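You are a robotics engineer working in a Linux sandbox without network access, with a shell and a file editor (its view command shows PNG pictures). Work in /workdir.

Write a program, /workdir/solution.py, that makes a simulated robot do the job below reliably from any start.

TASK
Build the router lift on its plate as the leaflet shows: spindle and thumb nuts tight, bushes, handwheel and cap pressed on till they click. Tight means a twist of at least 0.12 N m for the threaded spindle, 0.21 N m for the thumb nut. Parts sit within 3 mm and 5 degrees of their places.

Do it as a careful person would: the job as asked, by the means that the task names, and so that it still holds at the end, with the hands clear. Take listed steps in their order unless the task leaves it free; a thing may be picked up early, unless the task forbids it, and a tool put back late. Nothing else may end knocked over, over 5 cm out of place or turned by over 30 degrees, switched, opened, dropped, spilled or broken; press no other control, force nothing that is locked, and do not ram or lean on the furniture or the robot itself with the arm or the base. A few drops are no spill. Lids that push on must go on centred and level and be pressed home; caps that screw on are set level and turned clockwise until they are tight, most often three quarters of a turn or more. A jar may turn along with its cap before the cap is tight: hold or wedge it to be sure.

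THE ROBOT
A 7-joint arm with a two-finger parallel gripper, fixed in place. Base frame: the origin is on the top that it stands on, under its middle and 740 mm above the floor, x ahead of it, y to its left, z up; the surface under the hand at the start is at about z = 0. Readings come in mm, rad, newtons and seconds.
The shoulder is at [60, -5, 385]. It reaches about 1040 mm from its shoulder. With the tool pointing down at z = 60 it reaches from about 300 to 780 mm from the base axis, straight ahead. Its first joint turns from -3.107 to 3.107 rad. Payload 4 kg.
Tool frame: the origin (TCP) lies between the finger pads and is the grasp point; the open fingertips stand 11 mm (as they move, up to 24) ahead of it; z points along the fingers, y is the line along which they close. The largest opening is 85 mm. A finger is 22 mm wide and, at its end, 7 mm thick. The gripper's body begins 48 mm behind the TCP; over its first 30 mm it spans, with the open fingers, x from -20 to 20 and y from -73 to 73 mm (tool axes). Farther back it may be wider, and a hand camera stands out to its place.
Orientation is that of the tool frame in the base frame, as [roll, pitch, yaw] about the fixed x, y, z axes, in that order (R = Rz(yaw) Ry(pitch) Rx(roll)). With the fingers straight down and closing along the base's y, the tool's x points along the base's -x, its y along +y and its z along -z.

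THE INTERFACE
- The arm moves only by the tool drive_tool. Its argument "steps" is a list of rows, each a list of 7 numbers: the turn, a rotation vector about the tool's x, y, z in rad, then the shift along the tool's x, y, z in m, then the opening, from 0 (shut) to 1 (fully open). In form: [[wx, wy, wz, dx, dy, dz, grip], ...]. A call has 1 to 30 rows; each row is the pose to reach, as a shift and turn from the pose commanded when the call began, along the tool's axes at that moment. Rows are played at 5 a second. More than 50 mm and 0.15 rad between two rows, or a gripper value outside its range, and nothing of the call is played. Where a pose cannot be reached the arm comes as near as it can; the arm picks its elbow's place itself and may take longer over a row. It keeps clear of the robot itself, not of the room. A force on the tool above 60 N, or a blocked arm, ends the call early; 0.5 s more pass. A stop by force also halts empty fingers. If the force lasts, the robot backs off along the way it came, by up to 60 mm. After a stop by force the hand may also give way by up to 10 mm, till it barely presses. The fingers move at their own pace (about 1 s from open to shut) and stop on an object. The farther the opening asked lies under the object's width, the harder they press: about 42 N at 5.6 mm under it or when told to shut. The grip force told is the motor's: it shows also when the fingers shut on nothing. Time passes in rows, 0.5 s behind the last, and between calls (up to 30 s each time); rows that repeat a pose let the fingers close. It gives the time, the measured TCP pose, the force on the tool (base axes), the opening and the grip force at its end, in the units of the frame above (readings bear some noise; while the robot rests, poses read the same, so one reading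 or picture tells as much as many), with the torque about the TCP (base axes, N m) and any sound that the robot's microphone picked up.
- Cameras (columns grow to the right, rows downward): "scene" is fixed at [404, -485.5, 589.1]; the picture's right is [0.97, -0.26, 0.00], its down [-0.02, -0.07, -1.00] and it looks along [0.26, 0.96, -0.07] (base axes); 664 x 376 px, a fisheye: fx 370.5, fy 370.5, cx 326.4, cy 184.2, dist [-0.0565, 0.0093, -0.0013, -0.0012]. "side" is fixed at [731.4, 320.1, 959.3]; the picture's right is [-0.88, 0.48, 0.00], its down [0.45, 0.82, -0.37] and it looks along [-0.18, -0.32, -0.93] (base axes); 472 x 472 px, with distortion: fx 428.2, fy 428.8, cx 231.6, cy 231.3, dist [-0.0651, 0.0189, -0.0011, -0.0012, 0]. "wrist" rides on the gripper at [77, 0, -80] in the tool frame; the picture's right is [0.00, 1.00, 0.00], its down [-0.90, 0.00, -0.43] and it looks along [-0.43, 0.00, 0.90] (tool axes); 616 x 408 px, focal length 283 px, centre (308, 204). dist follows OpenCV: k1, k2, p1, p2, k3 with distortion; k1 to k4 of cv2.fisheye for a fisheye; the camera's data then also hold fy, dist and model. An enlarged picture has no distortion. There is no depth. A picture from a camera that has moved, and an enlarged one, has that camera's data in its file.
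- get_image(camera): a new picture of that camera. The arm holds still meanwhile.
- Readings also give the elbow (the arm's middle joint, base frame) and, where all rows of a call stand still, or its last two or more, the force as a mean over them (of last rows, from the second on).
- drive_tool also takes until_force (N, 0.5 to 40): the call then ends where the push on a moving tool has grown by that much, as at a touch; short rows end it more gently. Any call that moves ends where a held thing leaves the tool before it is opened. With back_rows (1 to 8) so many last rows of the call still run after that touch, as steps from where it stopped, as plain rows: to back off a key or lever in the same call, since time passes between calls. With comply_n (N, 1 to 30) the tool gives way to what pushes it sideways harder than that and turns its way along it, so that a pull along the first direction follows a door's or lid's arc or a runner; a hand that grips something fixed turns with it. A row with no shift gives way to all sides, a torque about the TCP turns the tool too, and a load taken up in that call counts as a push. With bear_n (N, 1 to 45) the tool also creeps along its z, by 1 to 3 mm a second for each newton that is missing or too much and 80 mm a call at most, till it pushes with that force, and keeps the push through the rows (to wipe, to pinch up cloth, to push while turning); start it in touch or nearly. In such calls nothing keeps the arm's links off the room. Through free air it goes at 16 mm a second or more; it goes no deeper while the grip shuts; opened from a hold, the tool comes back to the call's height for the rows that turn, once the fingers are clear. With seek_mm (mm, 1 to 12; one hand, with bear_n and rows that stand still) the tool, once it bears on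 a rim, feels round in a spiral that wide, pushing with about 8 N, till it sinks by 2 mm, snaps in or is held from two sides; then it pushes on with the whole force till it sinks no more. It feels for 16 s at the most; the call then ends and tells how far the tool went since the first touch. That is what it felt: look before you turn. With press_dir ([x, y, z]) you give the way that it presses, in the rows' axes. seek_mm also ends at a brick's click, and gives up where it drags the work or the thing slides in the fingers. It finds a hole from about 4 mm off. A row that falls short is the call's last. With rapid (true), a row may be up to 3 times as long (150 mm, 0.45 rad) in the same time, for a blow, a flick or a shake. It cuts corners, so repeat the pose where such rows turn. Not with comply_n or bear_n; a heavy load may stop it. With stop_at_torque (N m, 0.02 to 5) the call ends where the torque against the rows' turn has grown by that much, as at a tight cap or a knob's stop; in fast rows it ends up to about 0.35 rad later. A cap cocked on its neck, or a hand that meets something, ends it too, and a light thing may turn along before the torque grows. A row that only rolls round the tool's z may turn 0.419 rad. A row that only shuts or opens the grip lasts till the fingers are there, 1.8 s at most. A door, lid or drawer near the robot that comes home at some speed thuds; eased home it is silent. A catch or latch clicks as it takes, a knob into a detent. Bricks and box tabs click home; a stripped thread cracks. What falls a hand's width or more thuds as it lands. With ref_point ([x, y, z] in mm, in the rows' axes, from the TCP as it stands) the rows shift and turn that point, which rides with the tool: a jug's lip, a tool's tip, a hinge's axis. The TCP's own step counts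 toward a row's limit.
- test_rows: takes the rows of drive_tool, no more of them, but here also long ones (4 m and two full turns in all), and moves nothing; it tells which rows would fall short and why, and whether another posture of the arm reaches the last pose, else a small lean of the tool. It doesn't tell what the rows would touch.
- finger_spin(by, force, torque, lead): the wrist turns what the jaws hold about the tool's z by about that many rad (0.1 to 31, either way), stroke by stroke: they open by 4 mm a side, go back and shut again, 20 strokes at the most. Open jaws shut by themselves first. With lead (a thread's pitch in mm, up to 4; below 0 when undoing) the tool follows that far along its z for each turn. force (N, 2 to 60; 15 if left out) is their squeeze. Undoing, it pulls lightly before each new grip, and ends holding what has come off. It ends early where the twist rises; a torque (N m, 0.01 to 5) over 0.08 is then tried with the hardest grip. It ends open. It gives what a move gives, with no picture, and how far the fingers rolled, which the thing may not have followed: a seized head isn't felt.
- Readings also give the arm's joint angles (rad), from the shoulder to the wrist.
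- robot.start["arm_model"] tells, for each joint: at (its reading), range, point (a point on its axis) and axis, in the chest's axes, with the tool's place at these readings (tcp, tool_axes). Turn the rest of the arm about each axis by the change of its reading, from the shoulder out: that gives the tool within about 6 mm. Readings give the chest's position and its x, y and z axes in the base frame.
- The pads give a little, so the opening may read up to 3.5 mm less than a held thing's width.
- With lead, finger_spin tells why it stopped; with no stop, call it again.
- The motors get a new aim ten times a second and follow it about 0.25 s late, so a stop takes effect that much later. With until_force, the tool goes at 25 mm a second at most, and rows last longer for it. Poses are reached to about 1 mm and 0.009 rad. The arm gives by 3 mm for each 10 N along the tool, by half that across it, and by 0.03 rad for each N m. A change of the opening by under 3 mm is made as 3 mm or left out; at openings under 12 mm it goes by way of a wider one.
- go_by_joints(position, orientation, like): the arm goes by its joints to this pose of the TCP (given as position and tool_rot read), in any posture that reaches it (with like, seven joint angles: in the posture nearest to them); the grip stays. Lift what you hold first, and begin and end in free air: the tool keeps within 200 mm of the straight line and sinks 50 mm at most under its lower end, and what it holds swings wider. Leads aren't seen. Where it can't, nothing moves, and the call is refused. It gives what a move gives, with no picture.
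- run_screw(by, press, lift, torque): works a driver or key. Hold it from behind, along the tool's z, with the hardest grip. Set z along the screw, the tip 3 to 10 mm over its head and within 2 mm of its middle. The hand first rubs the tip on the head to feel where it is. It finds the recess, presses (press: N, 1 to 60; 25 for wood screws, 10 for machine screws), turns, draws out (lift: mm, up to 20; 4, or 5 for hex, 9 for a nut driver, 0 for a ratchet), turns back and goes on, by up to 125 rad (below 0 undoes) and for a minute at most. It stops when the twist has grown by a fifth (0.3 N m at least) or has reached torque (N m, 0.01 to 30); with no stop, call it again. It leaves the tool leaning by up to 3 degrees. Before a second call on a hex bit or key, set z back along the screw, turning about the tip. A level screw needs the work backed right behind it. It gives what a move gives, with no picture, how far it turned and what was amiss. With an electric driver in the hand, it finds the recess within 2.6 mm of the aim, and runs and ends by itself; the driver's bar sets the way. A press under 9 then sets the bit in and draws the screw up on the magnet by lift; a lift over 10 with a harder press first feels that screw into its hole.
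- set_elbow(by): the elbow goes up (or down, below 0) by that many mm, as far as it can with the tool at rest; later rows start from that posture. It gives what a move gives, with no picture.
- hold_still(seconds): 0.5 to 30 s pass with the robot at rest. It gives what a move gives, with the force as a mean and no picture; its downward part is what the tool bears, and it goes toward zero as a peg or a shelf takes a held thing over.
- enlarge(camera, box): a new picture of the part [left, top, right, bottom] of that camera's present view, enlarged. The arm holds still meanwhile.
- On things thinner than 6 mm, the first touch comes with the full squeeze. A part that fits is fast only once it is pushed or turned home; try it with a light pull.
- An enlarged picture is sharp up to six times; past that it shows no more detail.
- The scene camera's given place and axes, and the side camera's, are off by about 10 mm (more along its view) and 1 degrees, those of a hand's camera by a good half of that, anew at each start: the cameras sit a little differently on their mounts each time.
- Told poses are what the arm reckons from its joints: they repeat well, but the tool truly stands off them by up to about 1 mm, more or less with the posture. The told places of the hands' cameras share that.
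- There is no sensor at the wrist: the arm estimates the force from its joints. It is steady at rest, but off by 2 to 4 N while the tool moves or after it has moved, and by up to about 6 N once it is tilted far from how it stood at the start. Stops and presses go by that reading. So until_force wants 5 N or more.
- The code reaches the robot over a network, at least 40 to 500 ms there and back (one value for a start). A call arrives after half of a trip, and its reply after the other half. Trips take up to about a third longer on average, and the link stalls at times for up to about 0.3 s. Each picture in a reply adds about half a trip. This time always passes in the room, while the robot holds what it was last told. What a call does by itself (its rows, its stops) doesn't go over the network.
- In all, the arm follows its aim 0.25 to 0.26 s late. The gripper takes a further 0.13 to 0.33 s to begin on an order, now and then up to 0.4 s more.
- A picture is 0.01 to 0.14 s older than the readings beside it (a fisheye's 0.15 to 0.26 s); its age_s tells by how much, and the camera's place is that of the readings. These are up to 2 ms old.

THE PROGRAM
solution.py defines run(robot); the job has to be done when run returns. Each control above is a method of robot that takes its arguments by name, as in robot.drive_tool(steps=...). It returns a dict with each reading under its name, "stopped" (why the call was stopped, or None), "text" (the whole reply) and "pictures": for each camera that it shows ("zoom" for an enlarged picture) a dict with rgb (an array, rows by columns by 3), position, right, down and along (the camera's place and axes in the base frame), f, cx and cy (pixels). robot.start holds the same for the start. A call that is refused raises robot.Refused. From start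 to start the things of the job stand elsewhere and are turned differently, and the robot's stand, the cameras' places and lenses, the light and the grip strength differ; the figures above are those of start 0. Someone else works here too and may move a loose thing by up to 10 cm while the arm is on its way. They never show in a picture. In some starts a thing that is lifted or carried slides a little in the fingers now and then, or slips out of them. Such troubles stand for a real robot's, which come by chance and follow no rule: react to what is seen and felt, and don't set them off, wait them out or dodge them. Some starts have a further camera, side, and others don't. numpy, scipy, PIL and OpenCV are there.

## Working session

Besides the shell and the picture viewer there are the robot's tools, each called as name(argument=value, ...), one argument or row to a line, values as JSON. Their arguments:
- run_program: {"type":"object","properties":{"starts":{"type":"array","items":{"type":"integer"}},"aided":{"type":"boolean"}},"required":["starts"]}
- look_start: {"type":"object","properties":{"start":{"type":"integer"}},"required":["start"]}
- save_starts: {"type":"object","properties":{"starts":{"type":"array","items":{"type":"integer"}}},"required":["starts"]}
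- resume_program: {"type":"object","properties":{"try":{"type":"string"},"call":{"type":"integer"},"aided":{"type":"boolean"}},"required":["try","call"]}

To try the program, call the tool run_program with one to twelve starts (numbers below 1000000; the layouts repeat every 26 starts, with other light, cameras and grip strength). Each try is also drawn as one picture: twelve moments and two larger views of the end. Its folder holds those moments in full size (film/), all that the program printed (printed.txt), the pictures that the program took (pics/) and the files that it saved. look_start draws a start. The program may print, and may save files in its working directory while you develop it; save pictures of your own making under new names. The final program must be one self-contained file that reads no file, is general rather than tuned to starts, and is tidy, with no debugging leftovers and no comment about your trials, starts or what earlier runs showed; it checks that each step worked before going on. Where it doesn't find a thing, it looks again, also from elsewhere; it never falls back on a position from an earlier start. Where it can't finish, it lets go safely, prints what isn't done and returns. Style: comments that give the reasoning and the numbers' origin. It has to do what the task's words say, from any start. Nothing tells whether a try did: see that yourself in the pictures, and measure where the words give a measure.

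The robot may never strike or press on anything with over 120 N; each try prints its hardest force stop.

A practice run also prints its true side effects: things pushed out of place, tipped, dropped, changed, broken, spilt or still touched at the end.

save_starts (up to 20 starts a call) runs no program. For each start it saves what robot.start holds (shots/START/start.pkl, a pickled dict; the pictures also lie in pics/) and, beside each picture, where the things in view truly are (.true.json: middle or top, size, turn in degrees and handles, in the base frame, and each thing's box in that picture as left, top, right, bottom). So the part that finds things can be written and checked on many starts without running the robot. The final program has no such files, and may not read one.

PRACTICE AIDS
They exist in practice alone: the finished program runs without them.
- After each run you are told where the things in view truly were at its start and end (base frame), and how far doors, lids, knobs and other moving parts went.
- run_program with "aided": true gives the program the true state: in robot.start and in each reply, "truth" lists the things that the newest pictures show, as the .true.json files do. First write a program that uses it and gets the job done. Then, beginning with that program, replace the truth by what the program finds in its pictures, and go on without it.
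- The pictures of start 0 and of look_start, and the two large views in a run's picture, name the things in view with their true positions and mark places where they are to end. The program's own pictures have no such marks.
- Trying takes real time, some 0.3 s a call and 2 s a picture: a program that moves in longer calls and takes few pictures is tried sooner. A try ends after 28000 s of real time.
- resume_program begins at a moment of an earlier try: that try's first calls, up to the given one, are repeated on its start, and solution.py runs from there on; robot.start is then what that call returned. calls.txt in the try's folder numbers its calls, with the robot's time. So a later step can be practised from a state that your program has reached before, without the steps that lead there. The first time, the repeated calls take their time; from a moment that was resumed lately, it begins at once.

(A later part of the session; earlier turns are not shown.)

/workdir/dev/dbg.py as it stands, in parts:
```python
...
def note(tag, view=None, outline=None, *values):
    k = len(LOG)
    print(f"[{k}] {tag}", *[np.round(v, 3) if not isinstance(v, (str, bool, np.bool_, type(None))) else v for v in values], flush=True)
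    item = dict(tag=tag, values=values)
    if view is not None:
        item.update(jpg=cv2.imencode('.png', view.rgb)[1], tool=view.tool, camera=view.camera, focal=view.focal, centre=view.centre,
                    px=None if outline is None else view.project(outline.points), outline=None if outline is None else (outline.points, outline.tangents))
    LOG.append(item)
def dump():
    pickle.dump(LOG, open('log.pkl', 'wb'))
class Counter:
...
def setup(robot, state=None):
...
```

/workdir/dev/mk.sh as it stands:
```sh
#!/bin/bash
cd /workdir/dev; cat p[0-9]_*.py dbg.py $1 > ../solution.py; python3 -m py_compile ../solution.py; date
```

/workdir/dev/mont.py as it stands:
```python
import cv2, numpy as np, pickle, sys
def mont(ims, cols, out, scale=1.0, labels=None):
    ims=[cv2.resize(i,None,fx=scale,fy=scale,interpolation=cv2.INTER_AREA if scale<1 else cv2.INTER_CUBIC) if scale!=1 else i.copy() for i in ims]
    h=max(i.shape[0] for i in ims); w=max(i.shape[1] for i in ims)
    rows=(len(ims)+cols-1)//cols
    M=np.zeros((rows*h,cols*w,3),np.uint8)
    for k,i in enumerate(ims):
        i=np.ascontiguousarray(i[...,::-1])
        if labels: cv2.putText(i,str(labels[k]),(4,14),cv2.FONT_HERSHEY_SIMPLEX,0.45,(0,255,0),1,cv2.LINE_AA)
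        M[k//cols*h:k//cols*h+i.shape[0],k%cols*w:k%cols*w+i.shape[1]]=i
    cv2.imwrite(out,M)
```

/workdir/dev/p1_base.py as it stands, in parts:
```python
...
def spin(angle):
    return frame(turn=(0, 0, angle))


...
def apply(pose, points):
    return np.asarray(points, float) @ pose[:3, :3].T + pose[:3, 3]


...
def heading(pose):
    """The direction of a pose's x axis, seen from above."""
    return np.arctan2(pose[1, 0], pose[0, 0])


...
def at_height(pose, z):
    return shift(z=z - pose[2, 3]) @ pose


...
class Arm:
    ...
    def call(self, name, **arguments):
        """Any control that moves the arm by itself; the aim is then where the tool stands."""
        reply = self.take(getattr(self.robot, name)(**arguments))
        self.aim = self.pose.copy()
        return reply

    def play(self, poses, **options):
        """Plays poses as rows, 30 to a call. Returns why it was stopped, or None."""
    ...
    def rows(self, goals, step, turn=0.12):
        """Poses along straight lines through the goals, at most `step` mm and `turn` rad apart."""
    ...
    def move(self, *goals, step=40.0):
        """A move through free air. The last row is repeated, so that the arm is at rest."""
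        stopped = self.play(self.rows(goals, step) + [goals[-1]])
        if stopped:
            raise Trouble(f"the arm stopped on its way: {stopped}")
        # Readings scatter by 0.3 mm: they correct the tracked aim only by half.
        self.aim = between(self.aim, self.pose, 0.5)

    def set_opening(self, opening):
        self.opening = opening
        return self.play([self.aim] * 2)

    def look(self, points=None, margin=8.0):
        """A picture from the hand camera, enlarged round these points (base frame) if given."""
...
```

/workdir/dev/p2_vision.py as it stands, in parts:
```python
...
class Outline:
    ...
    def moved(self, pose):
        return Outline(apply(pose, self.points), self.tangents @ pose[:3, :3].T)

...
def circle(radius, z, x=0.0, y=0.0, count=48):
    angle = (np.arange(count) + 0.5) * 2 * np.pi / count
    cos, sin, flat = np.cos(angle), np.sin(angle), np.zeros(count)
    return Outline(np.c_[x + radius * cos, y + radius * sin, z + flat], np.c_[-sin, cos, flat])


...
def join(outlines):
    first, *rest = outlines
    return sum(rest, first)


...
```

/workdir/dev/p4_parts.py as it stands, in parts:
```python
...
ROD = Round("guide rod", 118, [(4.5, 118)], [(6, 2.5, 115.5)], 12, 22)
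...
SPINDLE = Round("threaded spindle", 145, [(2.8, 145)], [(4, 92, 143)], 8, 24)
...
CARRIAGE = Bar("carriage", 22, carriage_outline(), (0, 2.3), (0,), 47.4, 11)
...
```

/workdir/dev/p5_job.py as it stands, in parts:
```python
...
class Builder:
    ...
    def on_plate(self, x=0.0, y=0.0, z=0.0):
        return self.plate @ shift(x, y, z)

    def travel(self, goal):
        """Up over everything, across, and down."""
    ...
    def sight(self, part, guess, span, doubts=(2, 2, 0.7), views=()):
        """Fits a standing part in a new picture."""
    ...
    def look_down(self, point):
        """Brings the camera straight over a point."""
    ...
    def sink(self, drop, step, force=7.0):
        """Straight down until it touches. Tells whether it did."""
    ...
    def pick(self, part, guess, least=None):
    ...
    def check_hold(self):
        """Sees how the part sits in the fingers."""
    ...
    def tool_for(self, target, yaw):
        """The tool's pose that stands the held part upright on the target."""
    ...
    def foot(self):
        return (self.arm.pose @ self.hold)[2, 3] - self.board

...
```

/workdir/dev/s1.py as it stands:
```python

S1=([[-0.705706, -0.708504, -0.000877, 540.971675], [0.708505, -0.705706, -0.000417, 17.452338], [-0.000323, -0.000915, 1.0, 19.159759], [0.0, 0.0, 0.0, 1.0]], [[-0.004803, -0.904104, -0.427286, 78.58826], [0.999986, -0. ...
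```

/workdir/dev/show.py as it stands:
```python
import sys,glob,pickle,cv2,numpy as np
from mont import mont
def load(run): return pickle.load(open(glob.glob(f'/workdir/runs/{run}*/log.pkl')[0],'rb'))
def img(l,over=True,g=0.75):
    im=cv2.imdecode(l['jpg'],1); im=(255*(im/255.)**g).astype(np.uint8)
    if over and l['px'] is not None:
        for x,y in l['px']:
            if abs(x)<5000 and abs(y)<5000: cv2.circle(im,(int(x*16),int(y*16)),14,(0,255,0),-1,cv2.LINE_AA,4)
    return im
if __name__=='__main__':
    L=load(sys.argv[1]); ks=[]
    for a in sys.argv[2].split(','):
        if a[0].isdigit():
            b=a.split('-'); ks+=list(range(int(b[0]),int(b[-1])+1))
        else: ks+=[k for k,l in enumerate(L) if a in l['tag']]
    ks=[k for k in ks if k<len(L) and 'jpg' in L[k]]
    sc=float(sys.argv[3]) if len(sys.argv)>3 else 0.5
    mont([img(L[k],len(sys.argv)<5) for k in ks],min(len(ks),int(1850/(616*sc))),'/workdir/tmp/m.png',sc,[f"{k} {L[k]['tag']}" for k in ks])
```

resume_program(
  try="009_start1",
  call=107,
)

```text
start 1: the program ran to its end; ended at 380 s after 68 calls; force stops 0; side effects: none; picture: runs/011_start1/film.png
truly, at the start (base frame, mm): lift carriage middle [728.0, -170.0, 31.0], turned 135.0 degrees; lift bridge middle [647.0, 124.0, 33.0], turned 135.0 degrees; thrust bearing middle [746.0, -32.0, 26.0], turned 135.0 degrees; brass collar middle [788.0, 11.0, 29.0], turned 135.0 degrees; scale ring middle [527.0, 272.0, 24.0], turned 135.0 degrees; guide rod middle [375.0, 127.0, 79.0], turned 135.0 degrees; rubber buffer middle [795.0, -81.0, 24.0], turned 135.0 degrees; pillar tube middle [424.0, 177.0, 74.0], turned 135.0 degrees; pillar washer middle [470.0, 223.0, 33.0], turned 135.0 degrees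; guide rod middle [332.0, 170.0, 79.0], turned 135.0 degrees; rubber buffer middle [845.0, -131.0, 24.0], turned 135.0 degrees; pillar tube middle [382.0, 219.0, 74.0], turned 135.0 degrees; pillar washer middle [428.0, 265.0, 33.0], turned 135.0 degrees; threaded spindle middle [290.0, 212.0, 92.0], turned 135.0 degrees; handwheel middle [474.0, 325.0, 37.0], turned 135.0 degrees; hub cap middle [421.0, 378.0, 28.0], turned 135.0 degrees
truly, at the end (base frame, mm): lift carriage middle [566.0, 41.0, 69.0], turned 135.0 degrees; lift bridge middle [647.0, 124.0, 33.0], turned 135.0 degrees; thrust bearing middle [542.0, 18.0, 44.0], turned -178.0 degrees; brass collar middle [788.0, 11.0, 29.0], turned 135.0 degrees; scale ring middle [527.0, 272.0, 24.0], turned 135.0 degrees; guide rod middle [583.0, -25.0, 89.0], turned 158.0 degrees; rubber buffer middle [584.0, -25.0, 54.0], turned 139.0 degrees; pillar tube middle [424.0, 177.0, 74.0], turned 135.0 degrees; pillar washer middle [470.0, 223.0, 33.0], turned 135.0 degrees; guide rod middle [499.0, 59.0, 89.0], turned 149.0 degrees; rubber buffer middle [499.0, 60.0, 54.0], turned -124.0 degrees; pillar tube middle [382.0, 219.0, 74.0], turned 135.0 degrees; pillar washer middle [428.0, 265.0, 33.0], turned 135.0 degrees; threaded spindle middle [290.0, 212.0, 92.0], turned 135.0 degrees; handwheel middle [474.0, 325.0, 37.0], turned 135.0 degrees; hub cap middle [421.0, 378.0, 28.0], turned 135.0 degrees
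STATE ([[-0.705706, -0.708504, -0.000877, 540.971675], [0.708505, -0.705706, -0.000417, 17.452338], [-0.000323, -0.000915, 1.0, 19.159759], [0.0, 0.0, 0.0, 1.0]], [[-0.004803, -0.904104, -0.427286, 78.58826], [0.999986, -0.005215, -0.000206, -1.083436], [-0.002042, -0.427281, 0.904116, -81.187398], [0.0, 0.0, 0.0, 1.0]]) call 1
[0] sight carriage 0.674 [-0.279 -0.721  0.153] 0.001
[1] sight carriage 0.657 [ 0.118 -0.28  -0.065] 0.001
[2] gripped 48.0 [-6.493 -2.071 33.105] [ 0.4 -1.4 -0.1] 48.8 0.15
[3] held carriage 0.493 [ 0.105 -0.109 -0.039] [-0.009 -0.003  0.027] 48.0
[4] entry False 121.412 [0.321 0.393] [ 0.2 -1.  -1.8]
[5] seat False 38.207 [0.176 0.545] [-1.1 -0.8  4.2]
[6] sight carriage 0.626 [-0.212  0.004  0.161] -0.008
CALL 19
[7] sight guide rod 1.0 [-0.043 -0.364 -0.107] 0.0
CALL 21
[8] sight bush 1.0 [ 0.355 -0.605 -0.283] 0.0
[9] sight bush 0.708 [ 0.414 -0.278  0.213] 0.0
[10] gripped 24.8 [-11.123  -0.145  47.083] [ 0.4 -0.8  1.3] 50.9 0.25
[11] held bush 0.867 [ 0.251 -0.102 -0.143] [-0.004  0.001 -0.001] 24.8
[12] entry False 121.975 [0.228 0.262] [-0.9 -0.3  0.8]
[13] seat False 41.377 [0.576 0.056] [-1.5 -1.   6. ]
[14] before press
[15] press True 41.375 [-0.2 -0.8  1.1]
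[16] press True 41.475 [-0.7 -1.   1.3]
   <39 drive_tool> heard: snap
[17] press True 38.08 [-1.2 -0.7  1.6]
[18] after press
[19] sight bush 0.938 [-0.142  0.069  3.394] 0.0
CALL 44
[20] sight guide rod 1.0 [ 0.02  -0.147  0.015] 0.0
CALL 46
[21] sight bush 1.0 [ 0.469 -1.087 -0.251] 0.0
[22] sight bush 0.922 [ 0.064 -0.038  0.295] 0.0
[23] gripped 24.8 [-16.056   0.501  45.039] [ 0.7 -0.2 -0.8] 51.1 0.45
[24] held bush 0.832 [ 0.117 -0.181  0.029] [-0.     0.003 -0.   ] 24.8
[25] entry False 122.42 [0.326 0.127] [ 0.3 -1.1  1.7]
[26] seat True 58.92 [-0.064 -0.173] [ 1.3 -2.5  0.6]
[27] before press
[28] press True 41.62 [ 0.1 -1.2  1.3]
[29] press True 41.636 [-1.  -2.5  2.5]
   <63 drive_tool> heard: snap
[30] press True 39.048 [-1.  -2.9  2.2]
[31] after press
[32] sight bush 0.792 [-1.371  0.556  2.972] 0.0
CALL 68
```

```bash
cd /workdir/dev; python3 show.py 011 0,1,3,6,9,11,14,18,19,24,27,32 0.75
```

```text
(no output)
```

View /workdir/tmp/m.png

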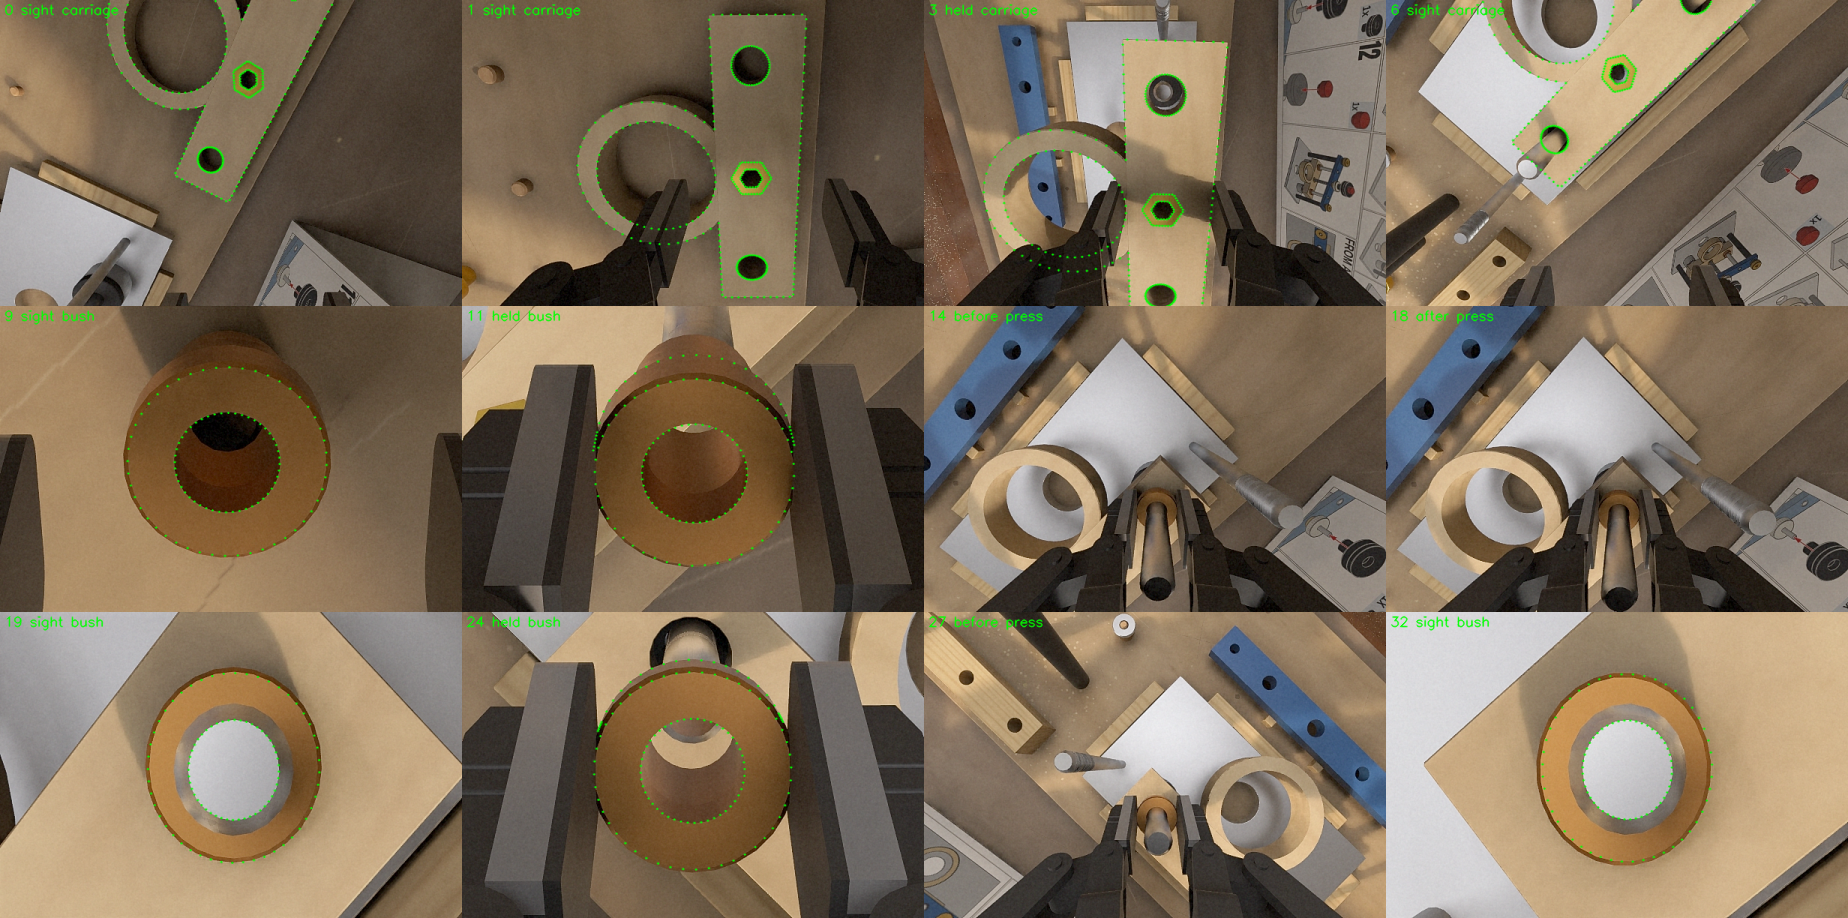

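```bash
cd /workdir/dev; cat s1.py - > t6.py <<'E'
def run(robot):
  robot=Counter(robot)
  try:
    arm,b=setup(robot,S1)
    b.look_down(b.on_plate(0,0,60)[:3,3]); c=b.sight(CARRIAGE,b.on_plate(0,0,38),2,(2,2,1))[0]
    note('nut',arm.look(apply(c,circle(12,22).points),3))
    b.pick(SPINDLE,b.on_plate(315,40,0))
    b.travel(b.tool_for(b.on_plate(0,0,90),b.front))
    b.hold=b.check_hold()
    p=arm.pose@b.hold
    note('tip',arm.look(apply(p,circle(6,10).points),12),join(circle(6,z) for z in (0,10,20)).moved(p))
    for cam in ('scene','side'):
        cv2.imwrite(cam+'.png',robot.get_image(camera=cam)['pictures'][cam]['rgb'][...,::-1])
    pic=robot.get_image(camera='scene')['pictures']['scene']
    q=np.array([pic['right'],pic['down'],pic['along']])@(apply(p,(0,0,20))-pic['position']); th=np.arctan2(np.hypot(*q[:2]),q[2]); px=q[:2]/np.hypot(*q[:2])*th*pic['f']+(pic['cx'],pic['cy'])
    print(px)
    z=robot.enlarge(camera='scene',box=[int(px[0]-55),int(px[1]-45),int(px[0]+55),int(px[1]+30)])['pictures']['zoom']; cv2.imwrite('tipscene.png',z['rgb'][...,::-1])
    print('CALL',robot.n)
    arm.move(b.tool_for(at_height(c,b.board+64),b.front))
    t=b.sink(50,1.3); note('entry',None,None,t,b.foot(),(arm.pose@b.hold)[:2,3]-c[:2,3],arm.reply['ft_force'])
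    note('in',arm.look())
    print('CALL',robot.n,'hold',b.hold.round(5).tolist())
  finally: dump()
E
./mk.sh t6.py
```

```text
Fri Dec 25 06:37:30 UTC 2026
```

resume_program(
  try="011_start1",
  call=175,
)

```text
start 1: the program crashed; ended at 408 s after 19 calls; force stops 0; side effects: rl spindle is still touched; picture: runs/012_start1/film.png
truly, at the start (base frame, mm): lift carriage middle [728.0, -170.0, 31.0], turned 135.0 degrees; lift bridge middle [647.0, 124.0, 33.0], turned 135.0 degrees; thrust bearing middle [746.0, -32.0, 26.0], turned 135.0 degrees; brass collar middle [788.0, 11.0, 29.0], turned 135.0 degrees; scale ring middle [527.0, 272.0, 24.0], turned 135.0 degrees; guide rod middle [375.0, 127.0, 79.0], turned 135.0 degrees; rubber buffer middle [795.0, -81.0, 24.0], turned 135.0 degrees; pillar tube middle [424.0, 177.0, 74.0], turned 135.0 degrees; pillar washer middle [470.0, 223.0, 33.0], turned 135.0 degrees; guide rod middle [332.0, 170.0, 79.0], turned 135.0 degrees; rubber buffer middle [845.0, -131.0, 24.0], turned 135.0 degrees; pillar tube middle [382.0, 219.0, 74.0], turned 135.0 degrees; pillar washer middle [428.0, 265.0, 33.0], turned 135.0 degrees; threaded spindle middle [290.0, 212.0, 92.0], turned 135.0 degrees; handwheel middle [474.0, 325.0, 37.0], turned 135.0 degrees; hub cap middle [421.0, 378.0, 28.0], turned 135.0 degrees
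truly, at the end (base frame, mm): lift carriage middle [566.0, 41.0, 69.0], turned 135.0 degrees; lift bridge middle [647.0, 124.0, 33.0], turned 135.0 degrees; thrust bearing middle [542.0, 18.0, 44.0], turned -178.0 degrees; brass collar middle [788.0, 11.0, 29.0], turned 135.0 degrees; scale ring middle [527.0, 272.0, 24.0], turned 135.0 degrees; guide rod middle [583.0, -25.0, 89.0], turned 158.0 degrees; rubber buffer middle [584.0, -25.0, 54.0], turned 139.0 degrees; pillar tube middle [424.0, 177.0, 74.0], turned 135.0 degrees; pillar washer middle [470.0, 223.0, 33.0], turned 135.0 degrees; guide rod middle [499.0, 59.0, 89.0], turned 149.0 degrees; rubber buffer middle [499.0, 60.0, 54.0], turned -124.0 degrees; pillar tube middle [382.0, 219.0, 74.0], turned 135.0 degrees; pillar washer middle [428.0, 265.0, 33.0], turned 135.0 degrees; threaded spindle middle [541.0, 17.0, 182.0], turned 137.0 degrees; handwheel middle [474.0, 325.0, 37.0], turned 135.0 degrees; hub cap middle [421.0, 378.0, 28.0], turned 135.0 degrees
STATE ([[-0.705706, -0.708504, -0.000877, 540.971675], [0.708505, -0.705706, -0.000417, 17.452338], [-0.000323, -0.000915, 1.0, 19.159759], [0.0, 0.0, 0.0, 1.0]], [[-0.004803, -0.904104, -0.427286, 78.58826], [0.999986, -0.005215, -0.000206, -1.083436], [-0.002042, -0.427281, 0.904116, -81.187398], [0.0, 0.0, 0.0, 1.0]]) call 1
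[0] sight carriage 0.466 [-0.728  0.357  0.056] 0.001
[1] nut
[2] sight threaded spindle 1.0 [ 0.007  0.488 -0.019] 0.0
[3] sight threaded spindle 1.0 [ 0.059 -0.003  0.186] 0.0
[4] gripped 8.0 [ -0.046  -0.287 145.912] [-0.1 -0.7  1.6] 50.9 -0.0
[5] held threaded spindle 0.756 [0.094 0.07  0.035] [-0.002  0.002  0.   ] 8.0
[6] tip
[179.032 381.463]
Traceback (most recent call last):
  File "solution.py", line 793, in run
    z=robot.enlarge(camera='scene',box=[int(px[0]-55),int(px[1]-45),int(px[0]+55),int(px[1]+30)])['pictures']['zoom']; cv2.imwrite('tipscene.png',z['rgb'][...,::-1])
      ~~~~~~~~~~~~~^^^^^^^^^^^^^^^^^^^^^^^^^^^^^^^^^^^^^^^^^^^^^^^^^^^^^^^^^^^^^^^^^^^^^^^^^^^^^^
  File "solution.py", line 759, in g
    s.n += 1; r = f(**kw)
                  ~^^^^^^
Refused: 411 is not a number from 0 to 376
```

```bash
cd /workdir/dev; python3 show.py 012 0,1,5,6 1.0 no; tail -3 ../runs/012*/calls.txt
```

```text
191 406.2 s get_image
192 406.6 s get_image
193 407.1 s get_image
```

View /workdir/tmp/m.png

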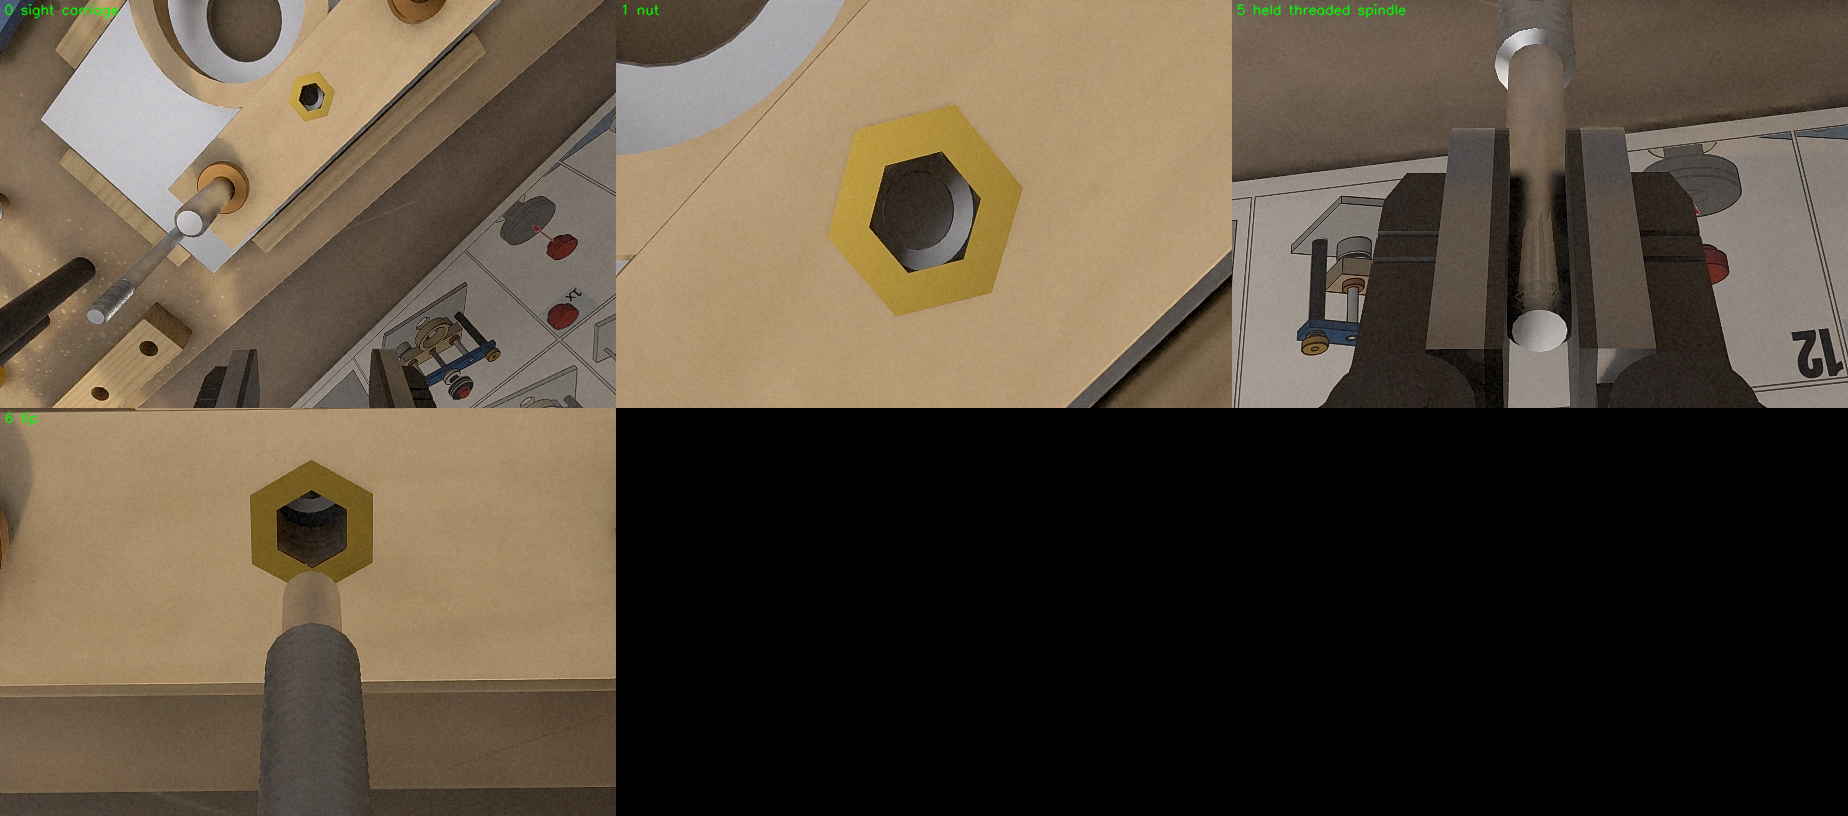

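```bash
cd /workdir/dev; cat s1.py - > t6.py <<'E'
def run(robot):
  robot=Counter(robot)
  try:
    arm,b=setup(robot,S1)
    b.look_down(b.on_plate(0,0,60)[:3,3]); c=b.sight(CARRIAGE,b.on_plate(0,0,38),2,(2,2,1))[0]
    b.pick(SPINDLE,b.on_plate(315,40,0))
    b.travel(b.tool_for(b.on_plate(0,0,74),b.front))
    b.hold=b.check_hold()
    p=arm.pose@b.hold
    note('tip',arm.look(apply(p,circle(6,10).points),12),join(circle(6,z) for z in (0,10,20,30)).moved(p))
    print('CALL',robot.n)
    arm.move(b.tool_for(at_height(c,b.board+64),b.front))
    t=b.sink(50,1.3); note('entry',None,None,t,b.foot(),(arm.pose@b.hold)[:2,3]-c[:2,3],arm.reply['ft_force'])
    note('in',arm.look(apply(c,circle(12,22).points),12))
    print('CALL',robot.n,'hold',b.hold.round(5).tolist())
    for k in range(3):
        r=arm.call('finger_spin',by=12.6,force=20,torque=0.2,lead=3.0); print(r['text']); print(b.foot())
        note('spun',arm.look())
    arm.opening=30; b.part=None
    b.skyline=190
    b.look_down(b.on_plate(0,0,165)[:3,3])
  finally: dump()
E
./mk.sh t6.py
```

```text
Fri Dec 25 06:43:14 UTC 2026
```

resume_program(
  try="011_start1",
  call=175,
)

```text
start 1: the program ran to its end; ended at 597 s after 24 calls; force stops 0; side effects: none; picture: runs/013_start1/film.png
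truly, at the start (base frame, mm): lift carriage middle [728.0, -170.0, 31.0], turned 135.0 degrees; lift bridge middle [647.0, 124.0, 33.0], turned 135.0 degrees; thrust bearing middle [746.0, -32.0, 26.0], turned 135.0 degrees; brass collar middle [788.0, 11.0, 29.0], turned 135.0 degrees; scale ring middle [527.0, 272.0, 24.0], turned 135.0 degrees; guide rod middle [375.0, 127.0, 79.0], turned 135.0 degrees; rubber buffer middle [795.0, -81.0, 24.0], turned 135.0 degrees; pillar tube middle [424.0, 177.0, 74.0], turned 135.0 degrees; pillar washer middle [470.0, 223.0, 33.0], turned 135.0 degrees; guide rod middle [332.0, 170.0, 79.0], turned 135.0 degrees; rubber buffer middle [845.0, -131.0, 24.0], turned 135.0 degrees; pillar tube middle [382.0, 219.0, 74.0], turned 135.0 degrees; pillar washer middle [428.0, 265.0, 33.0], turned 135.0 degrees; threaded spindle middle [290.0, 212.0, 92.0], turned 135.0 degrees; handwheel middle [474.0, 325.0, 37.0], turned 135.0 degrees; hub cap middle [421.0, 378.0, 28.0], turned 135.0 degrees
truly, at the end (base frame, mm): lift carriage middle [566.0, 42.0, 69.0], turned 134.0 degrees; lift bridge middle [647.0, 124.0, 33.0], turned 135.0 degrees; brass collar middle [788.0, 11.0, 29.0], turned 135.0 degrees; scale ring middle [527.0, 272.0, 24.0], turned 135.0 degrees; guide rod middle [582.0, -25.0, 89.0], turned 156.0 degrees; pillar tube middle [424.0, 177.0, 74.0], turned 135.0 degrees; pillar washer middle [470.0, 223.0, 33.0], turned 135.0 degrees; guide rod middle [500.0, 61.0, 89.0], turned 147.0 degrees; pillar tube middle [382.0, 219.0, 74.0], turned 135.0 degrees; pillar washer middle [428.0, 265.0, 33.0], turned 135.0 degrees; threaded spindle middle [541.0, 18.0, 112.0], turned 148.0 degrees; handwheel middle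 [474.0, 325.0, 37.0], turned 135.0 degrees; hub cap middle [421.0, 378.0, 28.0], turned 135.0 degrees; bronze bush middle [582.0, -25.0, 74.0], turned 137.0 degrees; thumb nut middle [332.0, 269.0, 27.0], turned 135.0 degrees; bronze bush middle [499.0, 61.0, 74.0], turned -129.0 degrees
STATE ([[-0.705706, -0.708504, -0.000877, 540.971675], [0.708505, -0.705706, -0.000417, 17.452338], [-0.000323, -0.000915, 1.0, 19.159759], [0.0, 0.0, 0.0, 1.0]], [[-0.004803, -0.904104, -0.427286, 78.58826], [0.999986, -0.005215, -0.000206, -1.083436], [-0.002042, -0.427281, 0.904116, -81.187398], [0.0, 0.0, 0.0, 1.0]]) call 1
[0] sight carriage 0.46 [-0.817  0.288  0.107] 0.001
[1] sight threaded spindle 1.0 [0.027 0.219 0.01 ] 0.0
[2] sight threaded spindle 1.0 [0.032 0.005 0.583] 0.0
[3] gripped 8.0 [ -0.621  -0.556 145.684] [ 0.2 -2.2  1.5] 51.2 -0.0
[4] held threaded spindle 0.815 [0.037 0.548 0.152] [-0.005  0.001  0.   ] 8.0
[5] tip
CALL 14
[6] entry True 32.405 [0.155 1.055] [ 0.5 -0.9  0.3]
[7] in
CALL 17 hold [[-0.03841, -0.99926, -5e-05, -0.58361], [-0.99926, 0.03841, 0.0002, -0.22164], [-0.0002, 6e-05, -1.0, 145.83601], [0.0, 0.0, 0.0, 1.0]]
   <18 finger_spin> fingers rolled: 12.601
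   <18 finger_spin> strokes: 5
time_s: 462.4
position: [541.7, 18.1, 191.5]
tool_rot: [3.138, 0.009, -2.398]
ft_force: [1.0, -0.3, -0.5]
mean force: [0.97, -0.26, -0.43]
torque: [-0.25, 0.16, -0.07]
grip_width: 13.6
gripper_force: 0.1
joint angles: [0.475, 0.737, 0.714, 1.709, -0.597, 0.92, -1.913]
elbow: [316.9, 123.8, 694.0]
chest position: [0.2, 0.0, 384.8]
chest axes: [[1.0, 0.0, 0.0], [0.0, 1.0, 0.0], [0.0, 0.0, 1.0]]
fingers rolled: 12.601
strokes: 5
26.51553833081119
[8] spun
   <20 finger_spin> fingers rolled: 12.601
   <20 finger_spin> strokes: 5
time_s: 522.2
position: [541.1, 18.6, 185.2]
tool_rot: [-3.14, 0.014, -2.442]
ft_force: [-0.4, -0.9, -0.1]
mean force: [-0.32, -1.08, -0.08]
torque: [0.02, -0.13, -0.21]
grip_width: 13.6
gripper_force: 0.0
joint angles: [0.456, 0.731, 0.674, 1.724, -0.579, 0.883, -1.972]
elbow: [317.9, 118.9, 694.8]
chest position: [0.2, 0.0, 384.8]
chest axes: [[1.0, 0.0, 0.0], [0.0, 1.0, 0.0], [0.0, 0.0, 1.0]]
fingers rolled: 12.601
strokes: 5
20.227234545338327
[9] spun
   <22 finger_spin> fingers rolled: 12.601
   <22 finger_spin> strokes: 5
time_s: 589.8
position: [541.3, 19.0, 184.2]
tool_rot: [-3.138, 0.012, -2.461]
ft_force: [-0.1, -0.6, -0.7]
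mean force: [-0.2, -0.67, -0.01]
torque: [0.06, -0.07, -0.08]
grip_width: 13.6
gripper_force: 0.0
joint angles: [0.452, 0.731, 0.663, 1.724, -0.574, 0.878, -1.998]
elbow: [318.0, 117.9, 695.0]
chest position: [0.2, 0.0, 384.8]
chest axes: [[1.0, 0.0, 0.0], [0.0, 1.0, 0.0], [0.0, 0.0, 1.0]]
fingers rolled: 12.601
strokes: 5
19.223475202261803
[10] spun
```

```bash
cd /workdir/dev; tail -8 ../runs/013*/calls.txt; cat s1.py - > t7.py <<'E'
def run(robot):
  robot=Counter(robot)
  try:
    arm,b=setup(robot,S1)
    for k in range(2):
        r=arm.call('finger_spin',by=6.3,force=45,torque=0.16,lead=3.0); print(r['text']); print(r.keys())
    arm.opening=0; arm.set_opening(0)
    for k in range(6):
        st=arm.play(arm.rows([arm.aim@spin(0.08)],1,0.02)+[arm.aim@spin(0.08)]*2); print(k,st,arm.reply['torque'],arm.reply['ft_force'],heading(arm.pose))
    arm.set_opening(30); print(arm.reply['torque'])
    b.skyline=190
    b.look_down(b.on_plate(0,0,165)[:3,3])
    b.sight(SPINDLE,b.on_plate(0,0,20),4,(2,2,3))
    for x in (-60,60):
        b.look_down(b.on_plate(x,0,165)[:3,3]); b.sight(ROD,b.on_plate(x,0,10),4)
  finally: dump()
E
./mk.sh t7.py
```

```text
192 413.0 s enlarge
193 462.4 s finger_spin
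194 462.7 s get_image
195 522.2 s finger_spin
196 522.5 s get_image
197 589.8 s finger_spin
198 590.2 s get_image
199 596.8 s drive_tool
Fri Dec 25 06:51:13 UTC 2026
```

resume_program(
  try="013_start1",
  call=196,
)

```text
start 1: the program ran to its end; ended at 633 s after 18 calls; force stops 0; side effects: none; picture: runs/014_start1/film.png
truly, at the start (base frame, mm): lift carriage middle [728.0, -170.0, 31.0], turned 135.0 degrees; lift bridge middle [647.0, 124.0, 33.0], turned 135.0 degrees; thrust bearing middle [746.0, -32.0, 26.0], turned 135.0 degrees; brass collar middle [788.0, 11.0, 29.0], turned 135.0 degrees; scale ring middle [527.0, 272.0, 24.0], turned 135.0 degrees; guide rod middle [375.0, 127.0, 79.0], turned 135.0 degrees; rubber buffer middle [795.0, -81.0, 24.0], turned 135.0 degrees; pillar tube middle [424.0, 177.0, 74.0], turned 135.0 degrees; pillar washer middle [470.0, 223.0, 33.0], turned 135.0 degrees; guide rod middle [332.0, 170.0, 79.0], turned 135.0 degrees; rubber buffer middle [845.0, -131.0, 24.0], turned 135.0 degrees; pillar tube middle [382.0, 219.0, 74.0], turned 135.0 degrees; pillar washer middle [428.0, 265.0, 33.0], turned 135.0 degrees; threaded spindle middle [290.0, 212.0, 92.0], turned 135.0 degrees; handwheel middle [474.0, 325.0, 37.0], turned 135.0 degrees; hub cap middle [421.0, 378.0, 28.0], turned 135.0 degrees
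truly, at the end (base frame, mm): lift carriage middle [566.0, 42.0, 69.0], turned 134.0 degrees; lift bridge middle [647.0, 124.0, 33.0], turned 135.0 degrees; brass collar middle [788.0, 11.0, 29.0], turned 135.0 degrees; scale ring middle [527.0, 272.0, 24.0], turned 135.0 degrees; guide rod middle [582.0, -25.0, 89.0], turned 155.0 degrees; pillar tube middle [424.0, 177.0, 74.0], turned 135.0 degrees; pillar washer middle [470.0, 223.0, 33.0], turned 135.0 degrees; guide rod middle [499.0, 61.0, 89.0], turned 147.0 degrees; pillar tube middle [382.0, 219.0, 74.0], turned 135.0 degrees; pillar washer middle [428.0, 265.0, 33.0], turned 135.0 degrees; threaded spindle middle [541.0, 18.0, 112.0], turned 148.0 degrees; handwheel middle [474.0, 325.0, 37.0], turned 135.0 degrees; hub cap middle [421.0, 378.0, 28.0], turned 135.0 degrees; bronze bush middle [582.0, -25.0, 74.0], turned 137.0 degrees; thumb nut middle [332.0, 269.0, 27.0], turned 135.0 degrees; bronze bush middle [499.0, 61.0, 74.0], turned -129.0 degrees
STATE ([[-0.705706, -0.708504, -0.000877, 540.971675], [0.708505, -0.705706, -0.000417, 17.452338], [-0.000323, -0.000915, 1.0, 19.159759], [0.0, 0.0, 0.0, 1.0]], [[-0.004803, -0.904104, -0.427286, 78.58826], [0.999986, -0.005215, -0.000206, -1.083436], [-0.002042, -0.427281, 0.904116, -81.187398], [0.0, 0.0, 0.0, 1.0]]) call 1
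   <2 finger_spin> fingers rolled: 6.301
   <2 finger_spin> strokes: 3
time_s: 562.7
position: [540.2, 18.5, 184.6]
tool_rot: [3.142, 0.011, -2.45]
ft_force: [0.6, -1.1, -0.8]
mean force: [0.89, -1.21, -1.05]
torque: [0.11, -0.04, -0.16]
grip_width: 13.6
gripper_force: 0.1
joint angles: [0.452, 0.731, 0.667, 1.724, -0.574, 0.881, -1.986]
elbow: [317.9, 118.1, 695.1]
chest position: [0.2, 0.0, 384.8]
chest axes: [[1.0, 0.0, 0.0], [0.0, 1.0, 0.0], [0.0, 0.0, 1.0]]
fingers rolled: 6.301
strokes: 3
dict_keys(['stopped', 'text', 'time_s', 'position', 'tool_rot', 'ft_force', 'mean force', 'torque', 'grip_width', 'gripper_force', 'joint angles', 'elbow', 'chest position', 'chest axes', 'fingers rolled', 'strokes', 'pictures'])
   <3 finger_spin> fingers rolled: 6.301
   <3 finger_spin> strokes: 3
time_s: 602.5
position: [539.8, 18.2, 183.9]
tool_rot: [3.138, 0.014, -2.468]
ft_force: [-0.4, -1.8, -0.5]
mean force: [-0.33, -1.99, -0.42]
torque: [0.15, -0.03, -0.01]
grip_width: 13.6
gripper_force: 0.0
joint angles: [0.447, 0.731, 0.663, 1.726, -0.578, 0.881, -1.998]
elbow: [319.2, 116.9, 695.1]
chest position: [0.2, 0.0, 384.8]
chest axes: [[1.0, 0.0, 0.0], [0.0, 1.0, 0.0], [0.0, 0.0, 1.0]]
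fingers rolled: 6.301
strokes: 3
dict_keys(['stopped', 'text', 'time_s', 'position', 'tool_rot', 'ft_force', 'mean force', 'torque', 'grip_width', 'gripper_force', 'joint angles', 'elbow', 'chest position', 'chest axes', 'fingers rolled', 'strokes', 'pictures'])
0 None [0.26, 0.13, 0.03] [0.8, -1.5, 0.2] -2.545
1 None [0.12, -0.16, -0.12] [0.5, -1.2, 0.5] -2.625
2 None [-0.2, -0.16, -0.11] [0.3, -0.6, 0.3] -2.707
3 None [0.22, -0.01, 0.03] [0.1, -0.4, 0.0] -2.787
4 None [0.1, -0.06, 0.08] [2.6, -1.8, 0.0] -2.871
5 None [-0.12, 0.13, -0.08] [0.5, 0.5, -0.8] -2.948
[-0.07, 0.15, -0.15]
[0] sight threaded spindle 1.0 [ 0.459 -0.381 -0.091] 0.0
[1] sight guide rod 1.0 [ 1.529  2.998 -0.033] 0.0
[2] sight guide rod 1.0 [ 0.826 -3.338  0.033] 0.0
```

```bash
cd /workdir/dev; cat s1.py - > t7.py <<'E'
def run(robot):
  robot=Counter(robot)
  try:
    arm,b=setup(robot,S1)
    t0=time.time()
    r=arm.call('finger_spin',by=18,force=40,torque=0.16,lead=3.0); print(r['text']); print(r.keys(), time.time()-t0)
    def yaw():
        v=arm.look(); return heading(v.tool)
    def tq(n=8):
        v=np.array([robot.hold_still(seconds=0.5)['torque'] for _ in range(n)]); return v[:,2], v[:,2].mean().round(3)
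    print(robot.hold_still(seconds=2)['text'])
    print('open',tq())
    for th in (0.05,0.12):
        st=arm.play(arm.rows([arm.aim@spin(0.25)],1,0.02)+[arm.aim@spin(0.25)]*2,stop_at_torque=th); print('free',th,st,arm.reply['torque'],heading(arm.pose))
    arm.move(arm.aim@spin(-1.2))
    for th in (0.08,0.12,0.16,0.2,0.3):
        arm.set_opening(0); h0=heading(arm.pose)
        st=arm.play(arm.rows([arm.aim@spin(0.25)],1,0.02)+[arm.aim@spin(0.25)]*2,stop_at_torque=th); print('grip',th,st,arm.reply['torque'],heading(arm.pose)-h0)
        y0=yaw(); print(tq()); arm.set_opening(16); print('spring back',yaw()-y0,tq(4))
    print(time.time()-t0)
  finally: dump()
E
./mk.sh t7.py
```

```text
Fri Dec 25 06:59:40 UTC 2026
```

resume_program(
  try="013_start1",
  call=194,
)

```text
start 1: the program ran to its end; ended at 672 s after 99 calls; force stops 0; side effects: none; picture: runs/015_start1/film.png
truly, at the start (base frame, mm): lift carriage middle [728.0, -170.0, 31.0], turned 135.0 degrees; lift bridge middle [647.0, 124.0, 33.0], turned 135.0 degrees; thrust bearing middle [746.0, -32.0, 26.0], turned 135.0 degrees; brass collar middle [788.0, 11.0, 29.0], turned 135.0 degrees; scale ring middle [527.0, 272.0, 24.0], turned 135.0 degrees; guide rod middle [375.0, 127.0, 79.0], turned 135.0 degrees; rubber buffer middle [795.0, -81.0, 24.0], turned 135.0 degrees; pillar tube middle [424.0, 177.0, 74.0], turned 135.0 degrees; pillar washer middle [470.0, 223.0, 33.0], turned 135.0 degrees; guide rod middle [332.0, 170.0, 79.0], turned 135.0 degrees; rubber buffer middle [845.0, -131.0, 24.0], turned 135.0 degrees; pillar tube middle [382.0, 219.0, 74.0], turned 135.0 degrees; pillar washer middle [428.0, 265.0, 33.0], turned 135.0 degrees; threaded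 spindle middle [290.0, 212.0, 92.0], turned 135.0 degrees; handwheel middle [474.0, 325.0, 37.0], turned 135.0 degrees; hub cap middle [421.0, 378.0, 28.0], turned 135.0 degrees
truly, at the end (base frame, mm): lift carriage middle [566.0, 42.0, 69.0], turned 134.0 degrees; lift bridge middle [647.0, 124.0, 33.0], turned 135.0 degrees; brass collar middle [789.0, 11.0, 29.0], turned 135.0 degrees; scale ring middle [527.0, 272.0, 24.0], turned 135.0 degrees; guide rod middle [583.0, -25.0, 89.0], turned 158.0 degrees; pillar tube middle [424.0, 177.0, 74.0], turned 135.0 degrees; pillar washer middle [470.0, 223.0, 33.0], turned 135.0 degrees; guide rod middle [499.0, 60.0, 89.0], turned 149.0 degrees; pillar tube middle [382.0, 219.0, 74.0], turned 135.0 degrees; pillar washer middle [428.0, 265.0, 33.0], turned 135.0 degrees; threaded spindle middle [541.0, 18.0, 112.0], turned 149.0 degrees; handwheel middle [474.0, 325.0, 37.0], turned 135.0 degrees; hub cap middle [421.0, 378.0, 28.0], turned 135.0 degrees; bronze bush middle [583.0, -25.0, 74.0], turned 137.0 degrees; thumb nut middle [332.0, 269.0, 27.0], turned 135.0 degrees; bronze bush middle [499.0, 61.0, 74.0], turned -129.0 degrees
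-1.0, 0.2]
mean force: [0.96, -0.97, 0.19]
torque: [0.02, 0.13, -0.15]
grip_width: 13.6
gripper_force: 0.0
joint angles: [0.478, 0.747, 0.717, 1.723, -0.616, 0.901, -2.114]
elbow: [319.9, 127.1, 691.1]
chest position: [0.2, 0.0, 384.8]
chest axes: [[1.0, 0.0, 0.0], [0.0, 1.0, 0.0], [0.0, 0.0, 1.0]]
open (array([-0.16, -0.16, -0.15, -0.16, -0.15, -0.15, -0.15, -0.15]), np.float64(-0.154))
   <12 drive_tool> stopped in row 3: the torque grew by the amount asked; the commanded pose is now the measured one
free 0.05 stopped in row 3: the torque grew by the amount asked; the commanded pose is now the measured one [-0.01, 0.06, -0.2] -2.641
free 0.12 None [0.03, -0.15, -0.27] -2.892
   <16 drive_tool> stopped in row 3: the torque grew by the amount asked; the commanded pose is now the measured one
grip 0.08 stopped in row 3: the torque grew by the amount asked; the commanded pose is now the measured one [-0.03, -0.11, -0.12] -0.038000000000000034
(array([-0.12, -0.12, -0.1 , -0.11, -0.1 , -0.1 , -0.09, -0.1 ]), np.float64(-0.105))
spring back 0.0004438495641130302 (array([-0.08, -0.07, -0.07, -0.08]), np.float64(-0.075))
   <33 drive_tool> stopped in row 4: the torque grew by the amount asked; the commanded pose is now the measured one
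grip 0.12 stopped in row 4: the torque grew by the amount asked; the commanded pose is now the measured one [0.29, -0.07, -0.04] -0.04100000000000015
(array([-0.03, -0.03, -0.02, -0.02, -0.02, -0.01, -0.01, -0.01]), np.float64(-0.019))
spring back 0.0011483838121217893 (array([0.01, 0.01, 0.01, 0.  ]), np.float64(0.008))
grip 0.16 None [0.0, 0.1, -0.04] -0.24800000000000022
(array([-0.06, -0.08, -0.09, -0.08, -0.1 , -0.1 , -0.1 , -0.1 ]), np.float64(-0.089))
spring back -0.001755133729897107 (array([-0.15, -0.15, -0.16, -0.16]), np.float64(-0.155))
   <67 drive_tool> stopped in row 3: the torque grew by the amount asked; the commanded pose is now the measured one
grip 0.2 stopped in row 3: the torque grew by the amount asked; the commanded pose is now the measured one [0.18, 0.15, -0.08] -0.03300000000000036
(array([-0.06, -0.05, -0.03, -0.03, -0.03, -0.02, -0.01, -0.02]), np.float64(-0.031))
spring back 0.0019210404040279627 (array([-0.04, -0.03, -0.04, -0.04]), np.float64(-0.038))
grip 0.3 None [0.29, -0.21, -0.08] -0.24800000000000022
(array([-0.1 , -0.11, -0.1 , -0.11, -0.12, -0.13, -0.13, -0.12]), np.float64(-0.115))
spring back -0.0009039320584944832 (array([-0.11, -0.11, -0.11, -0.11]), np.float64(-0.11))
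381.0588164329529
```

```bash
cd /workdir/dev; head -32 ../runs/015*/printed.txt
```

```text
STATE ([[-0.705706, -0.708504, -0.000877, 540.971675], [0.708505, -0.705706, -0.000417, 17.452338], [-0.000323, -0.000915, 1.0, 19.159759], [0.0, 0.0, 0.0, 1.0]], [[-0.004803, -0.904104, -0.427286, 78.58826], [0.999986, -0.005215, -0.000206, -1.083436], [-0.002042, -0.427281, 0.904116, -81.187398], [0.0, 0.0, 0.0, 1.0]]) call 1
   <2 finger_spin> fingers rolled: 12.566
   <2 finger_spin> strokes: 6
   <2 finger_spin> stopped: the twist at the wrist rose to the torque asked for
time_s: 536.0
position: [541.0, 17.6, 184.3]
tool_rot: [3.14, 0.011, -2.614]
ft_force: [1.0, -0.9, 0.2]
mean force: [0.91, -0.83, 0.23]
torque: [0.0, 0.14, -0.15]
grip_width: 13.6
gripper_force: 0.1
joint angles: [0.478, 0.747, 0.717, 1.723, -0.616, 0.901, -2.114]
elbow: [319.9, 127.1, 691.1]
chest position: [0.2, 0.0, 384.8]
chest axes: [[1.0, 0.0, 0.0], [0.0, 1.0, 0.0], [0.0, 0.0, 1.0]]
fingers rolled: 12.566
strokes: 6
stopped: the twist at the wrist rose to the torque asked for
dict_keys(['stopped', 'text', 'time_s', 'position', 'tool_rot', 'ft_force', 'mean force', 'torque', 'grip_width', 'gripper_force', 'joint angles', 'elbow', 'chest position', 'chest axes', 'fingers rolled', 'strokes', 'pictures']) 134.50486373901367
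time_s: 538.8
position: [541.0, 17.6, 184.3]
tool_rot: [3.14, 0.011, -2.614]
ft_force: [1.0, -1.0, 0.2]
mean force: [0.96, -0.97, 0.19]
torque: [0.02, 0.13, -0.15]
grip_width: 13.6
gripper_force: 0.0
joint angles: [0.478, 0.747, 0.717, 1.723, -0.616, 0.901, -2.114]
elbow: [319.9, 127.1, 691.1]
chest position: [0.2, 0.0, 384.8]
chest axes: [[1.0, 0.0, 0.0], [0.0, 1.0, 0.0], [0.0, 0.0, 1.0]]
```

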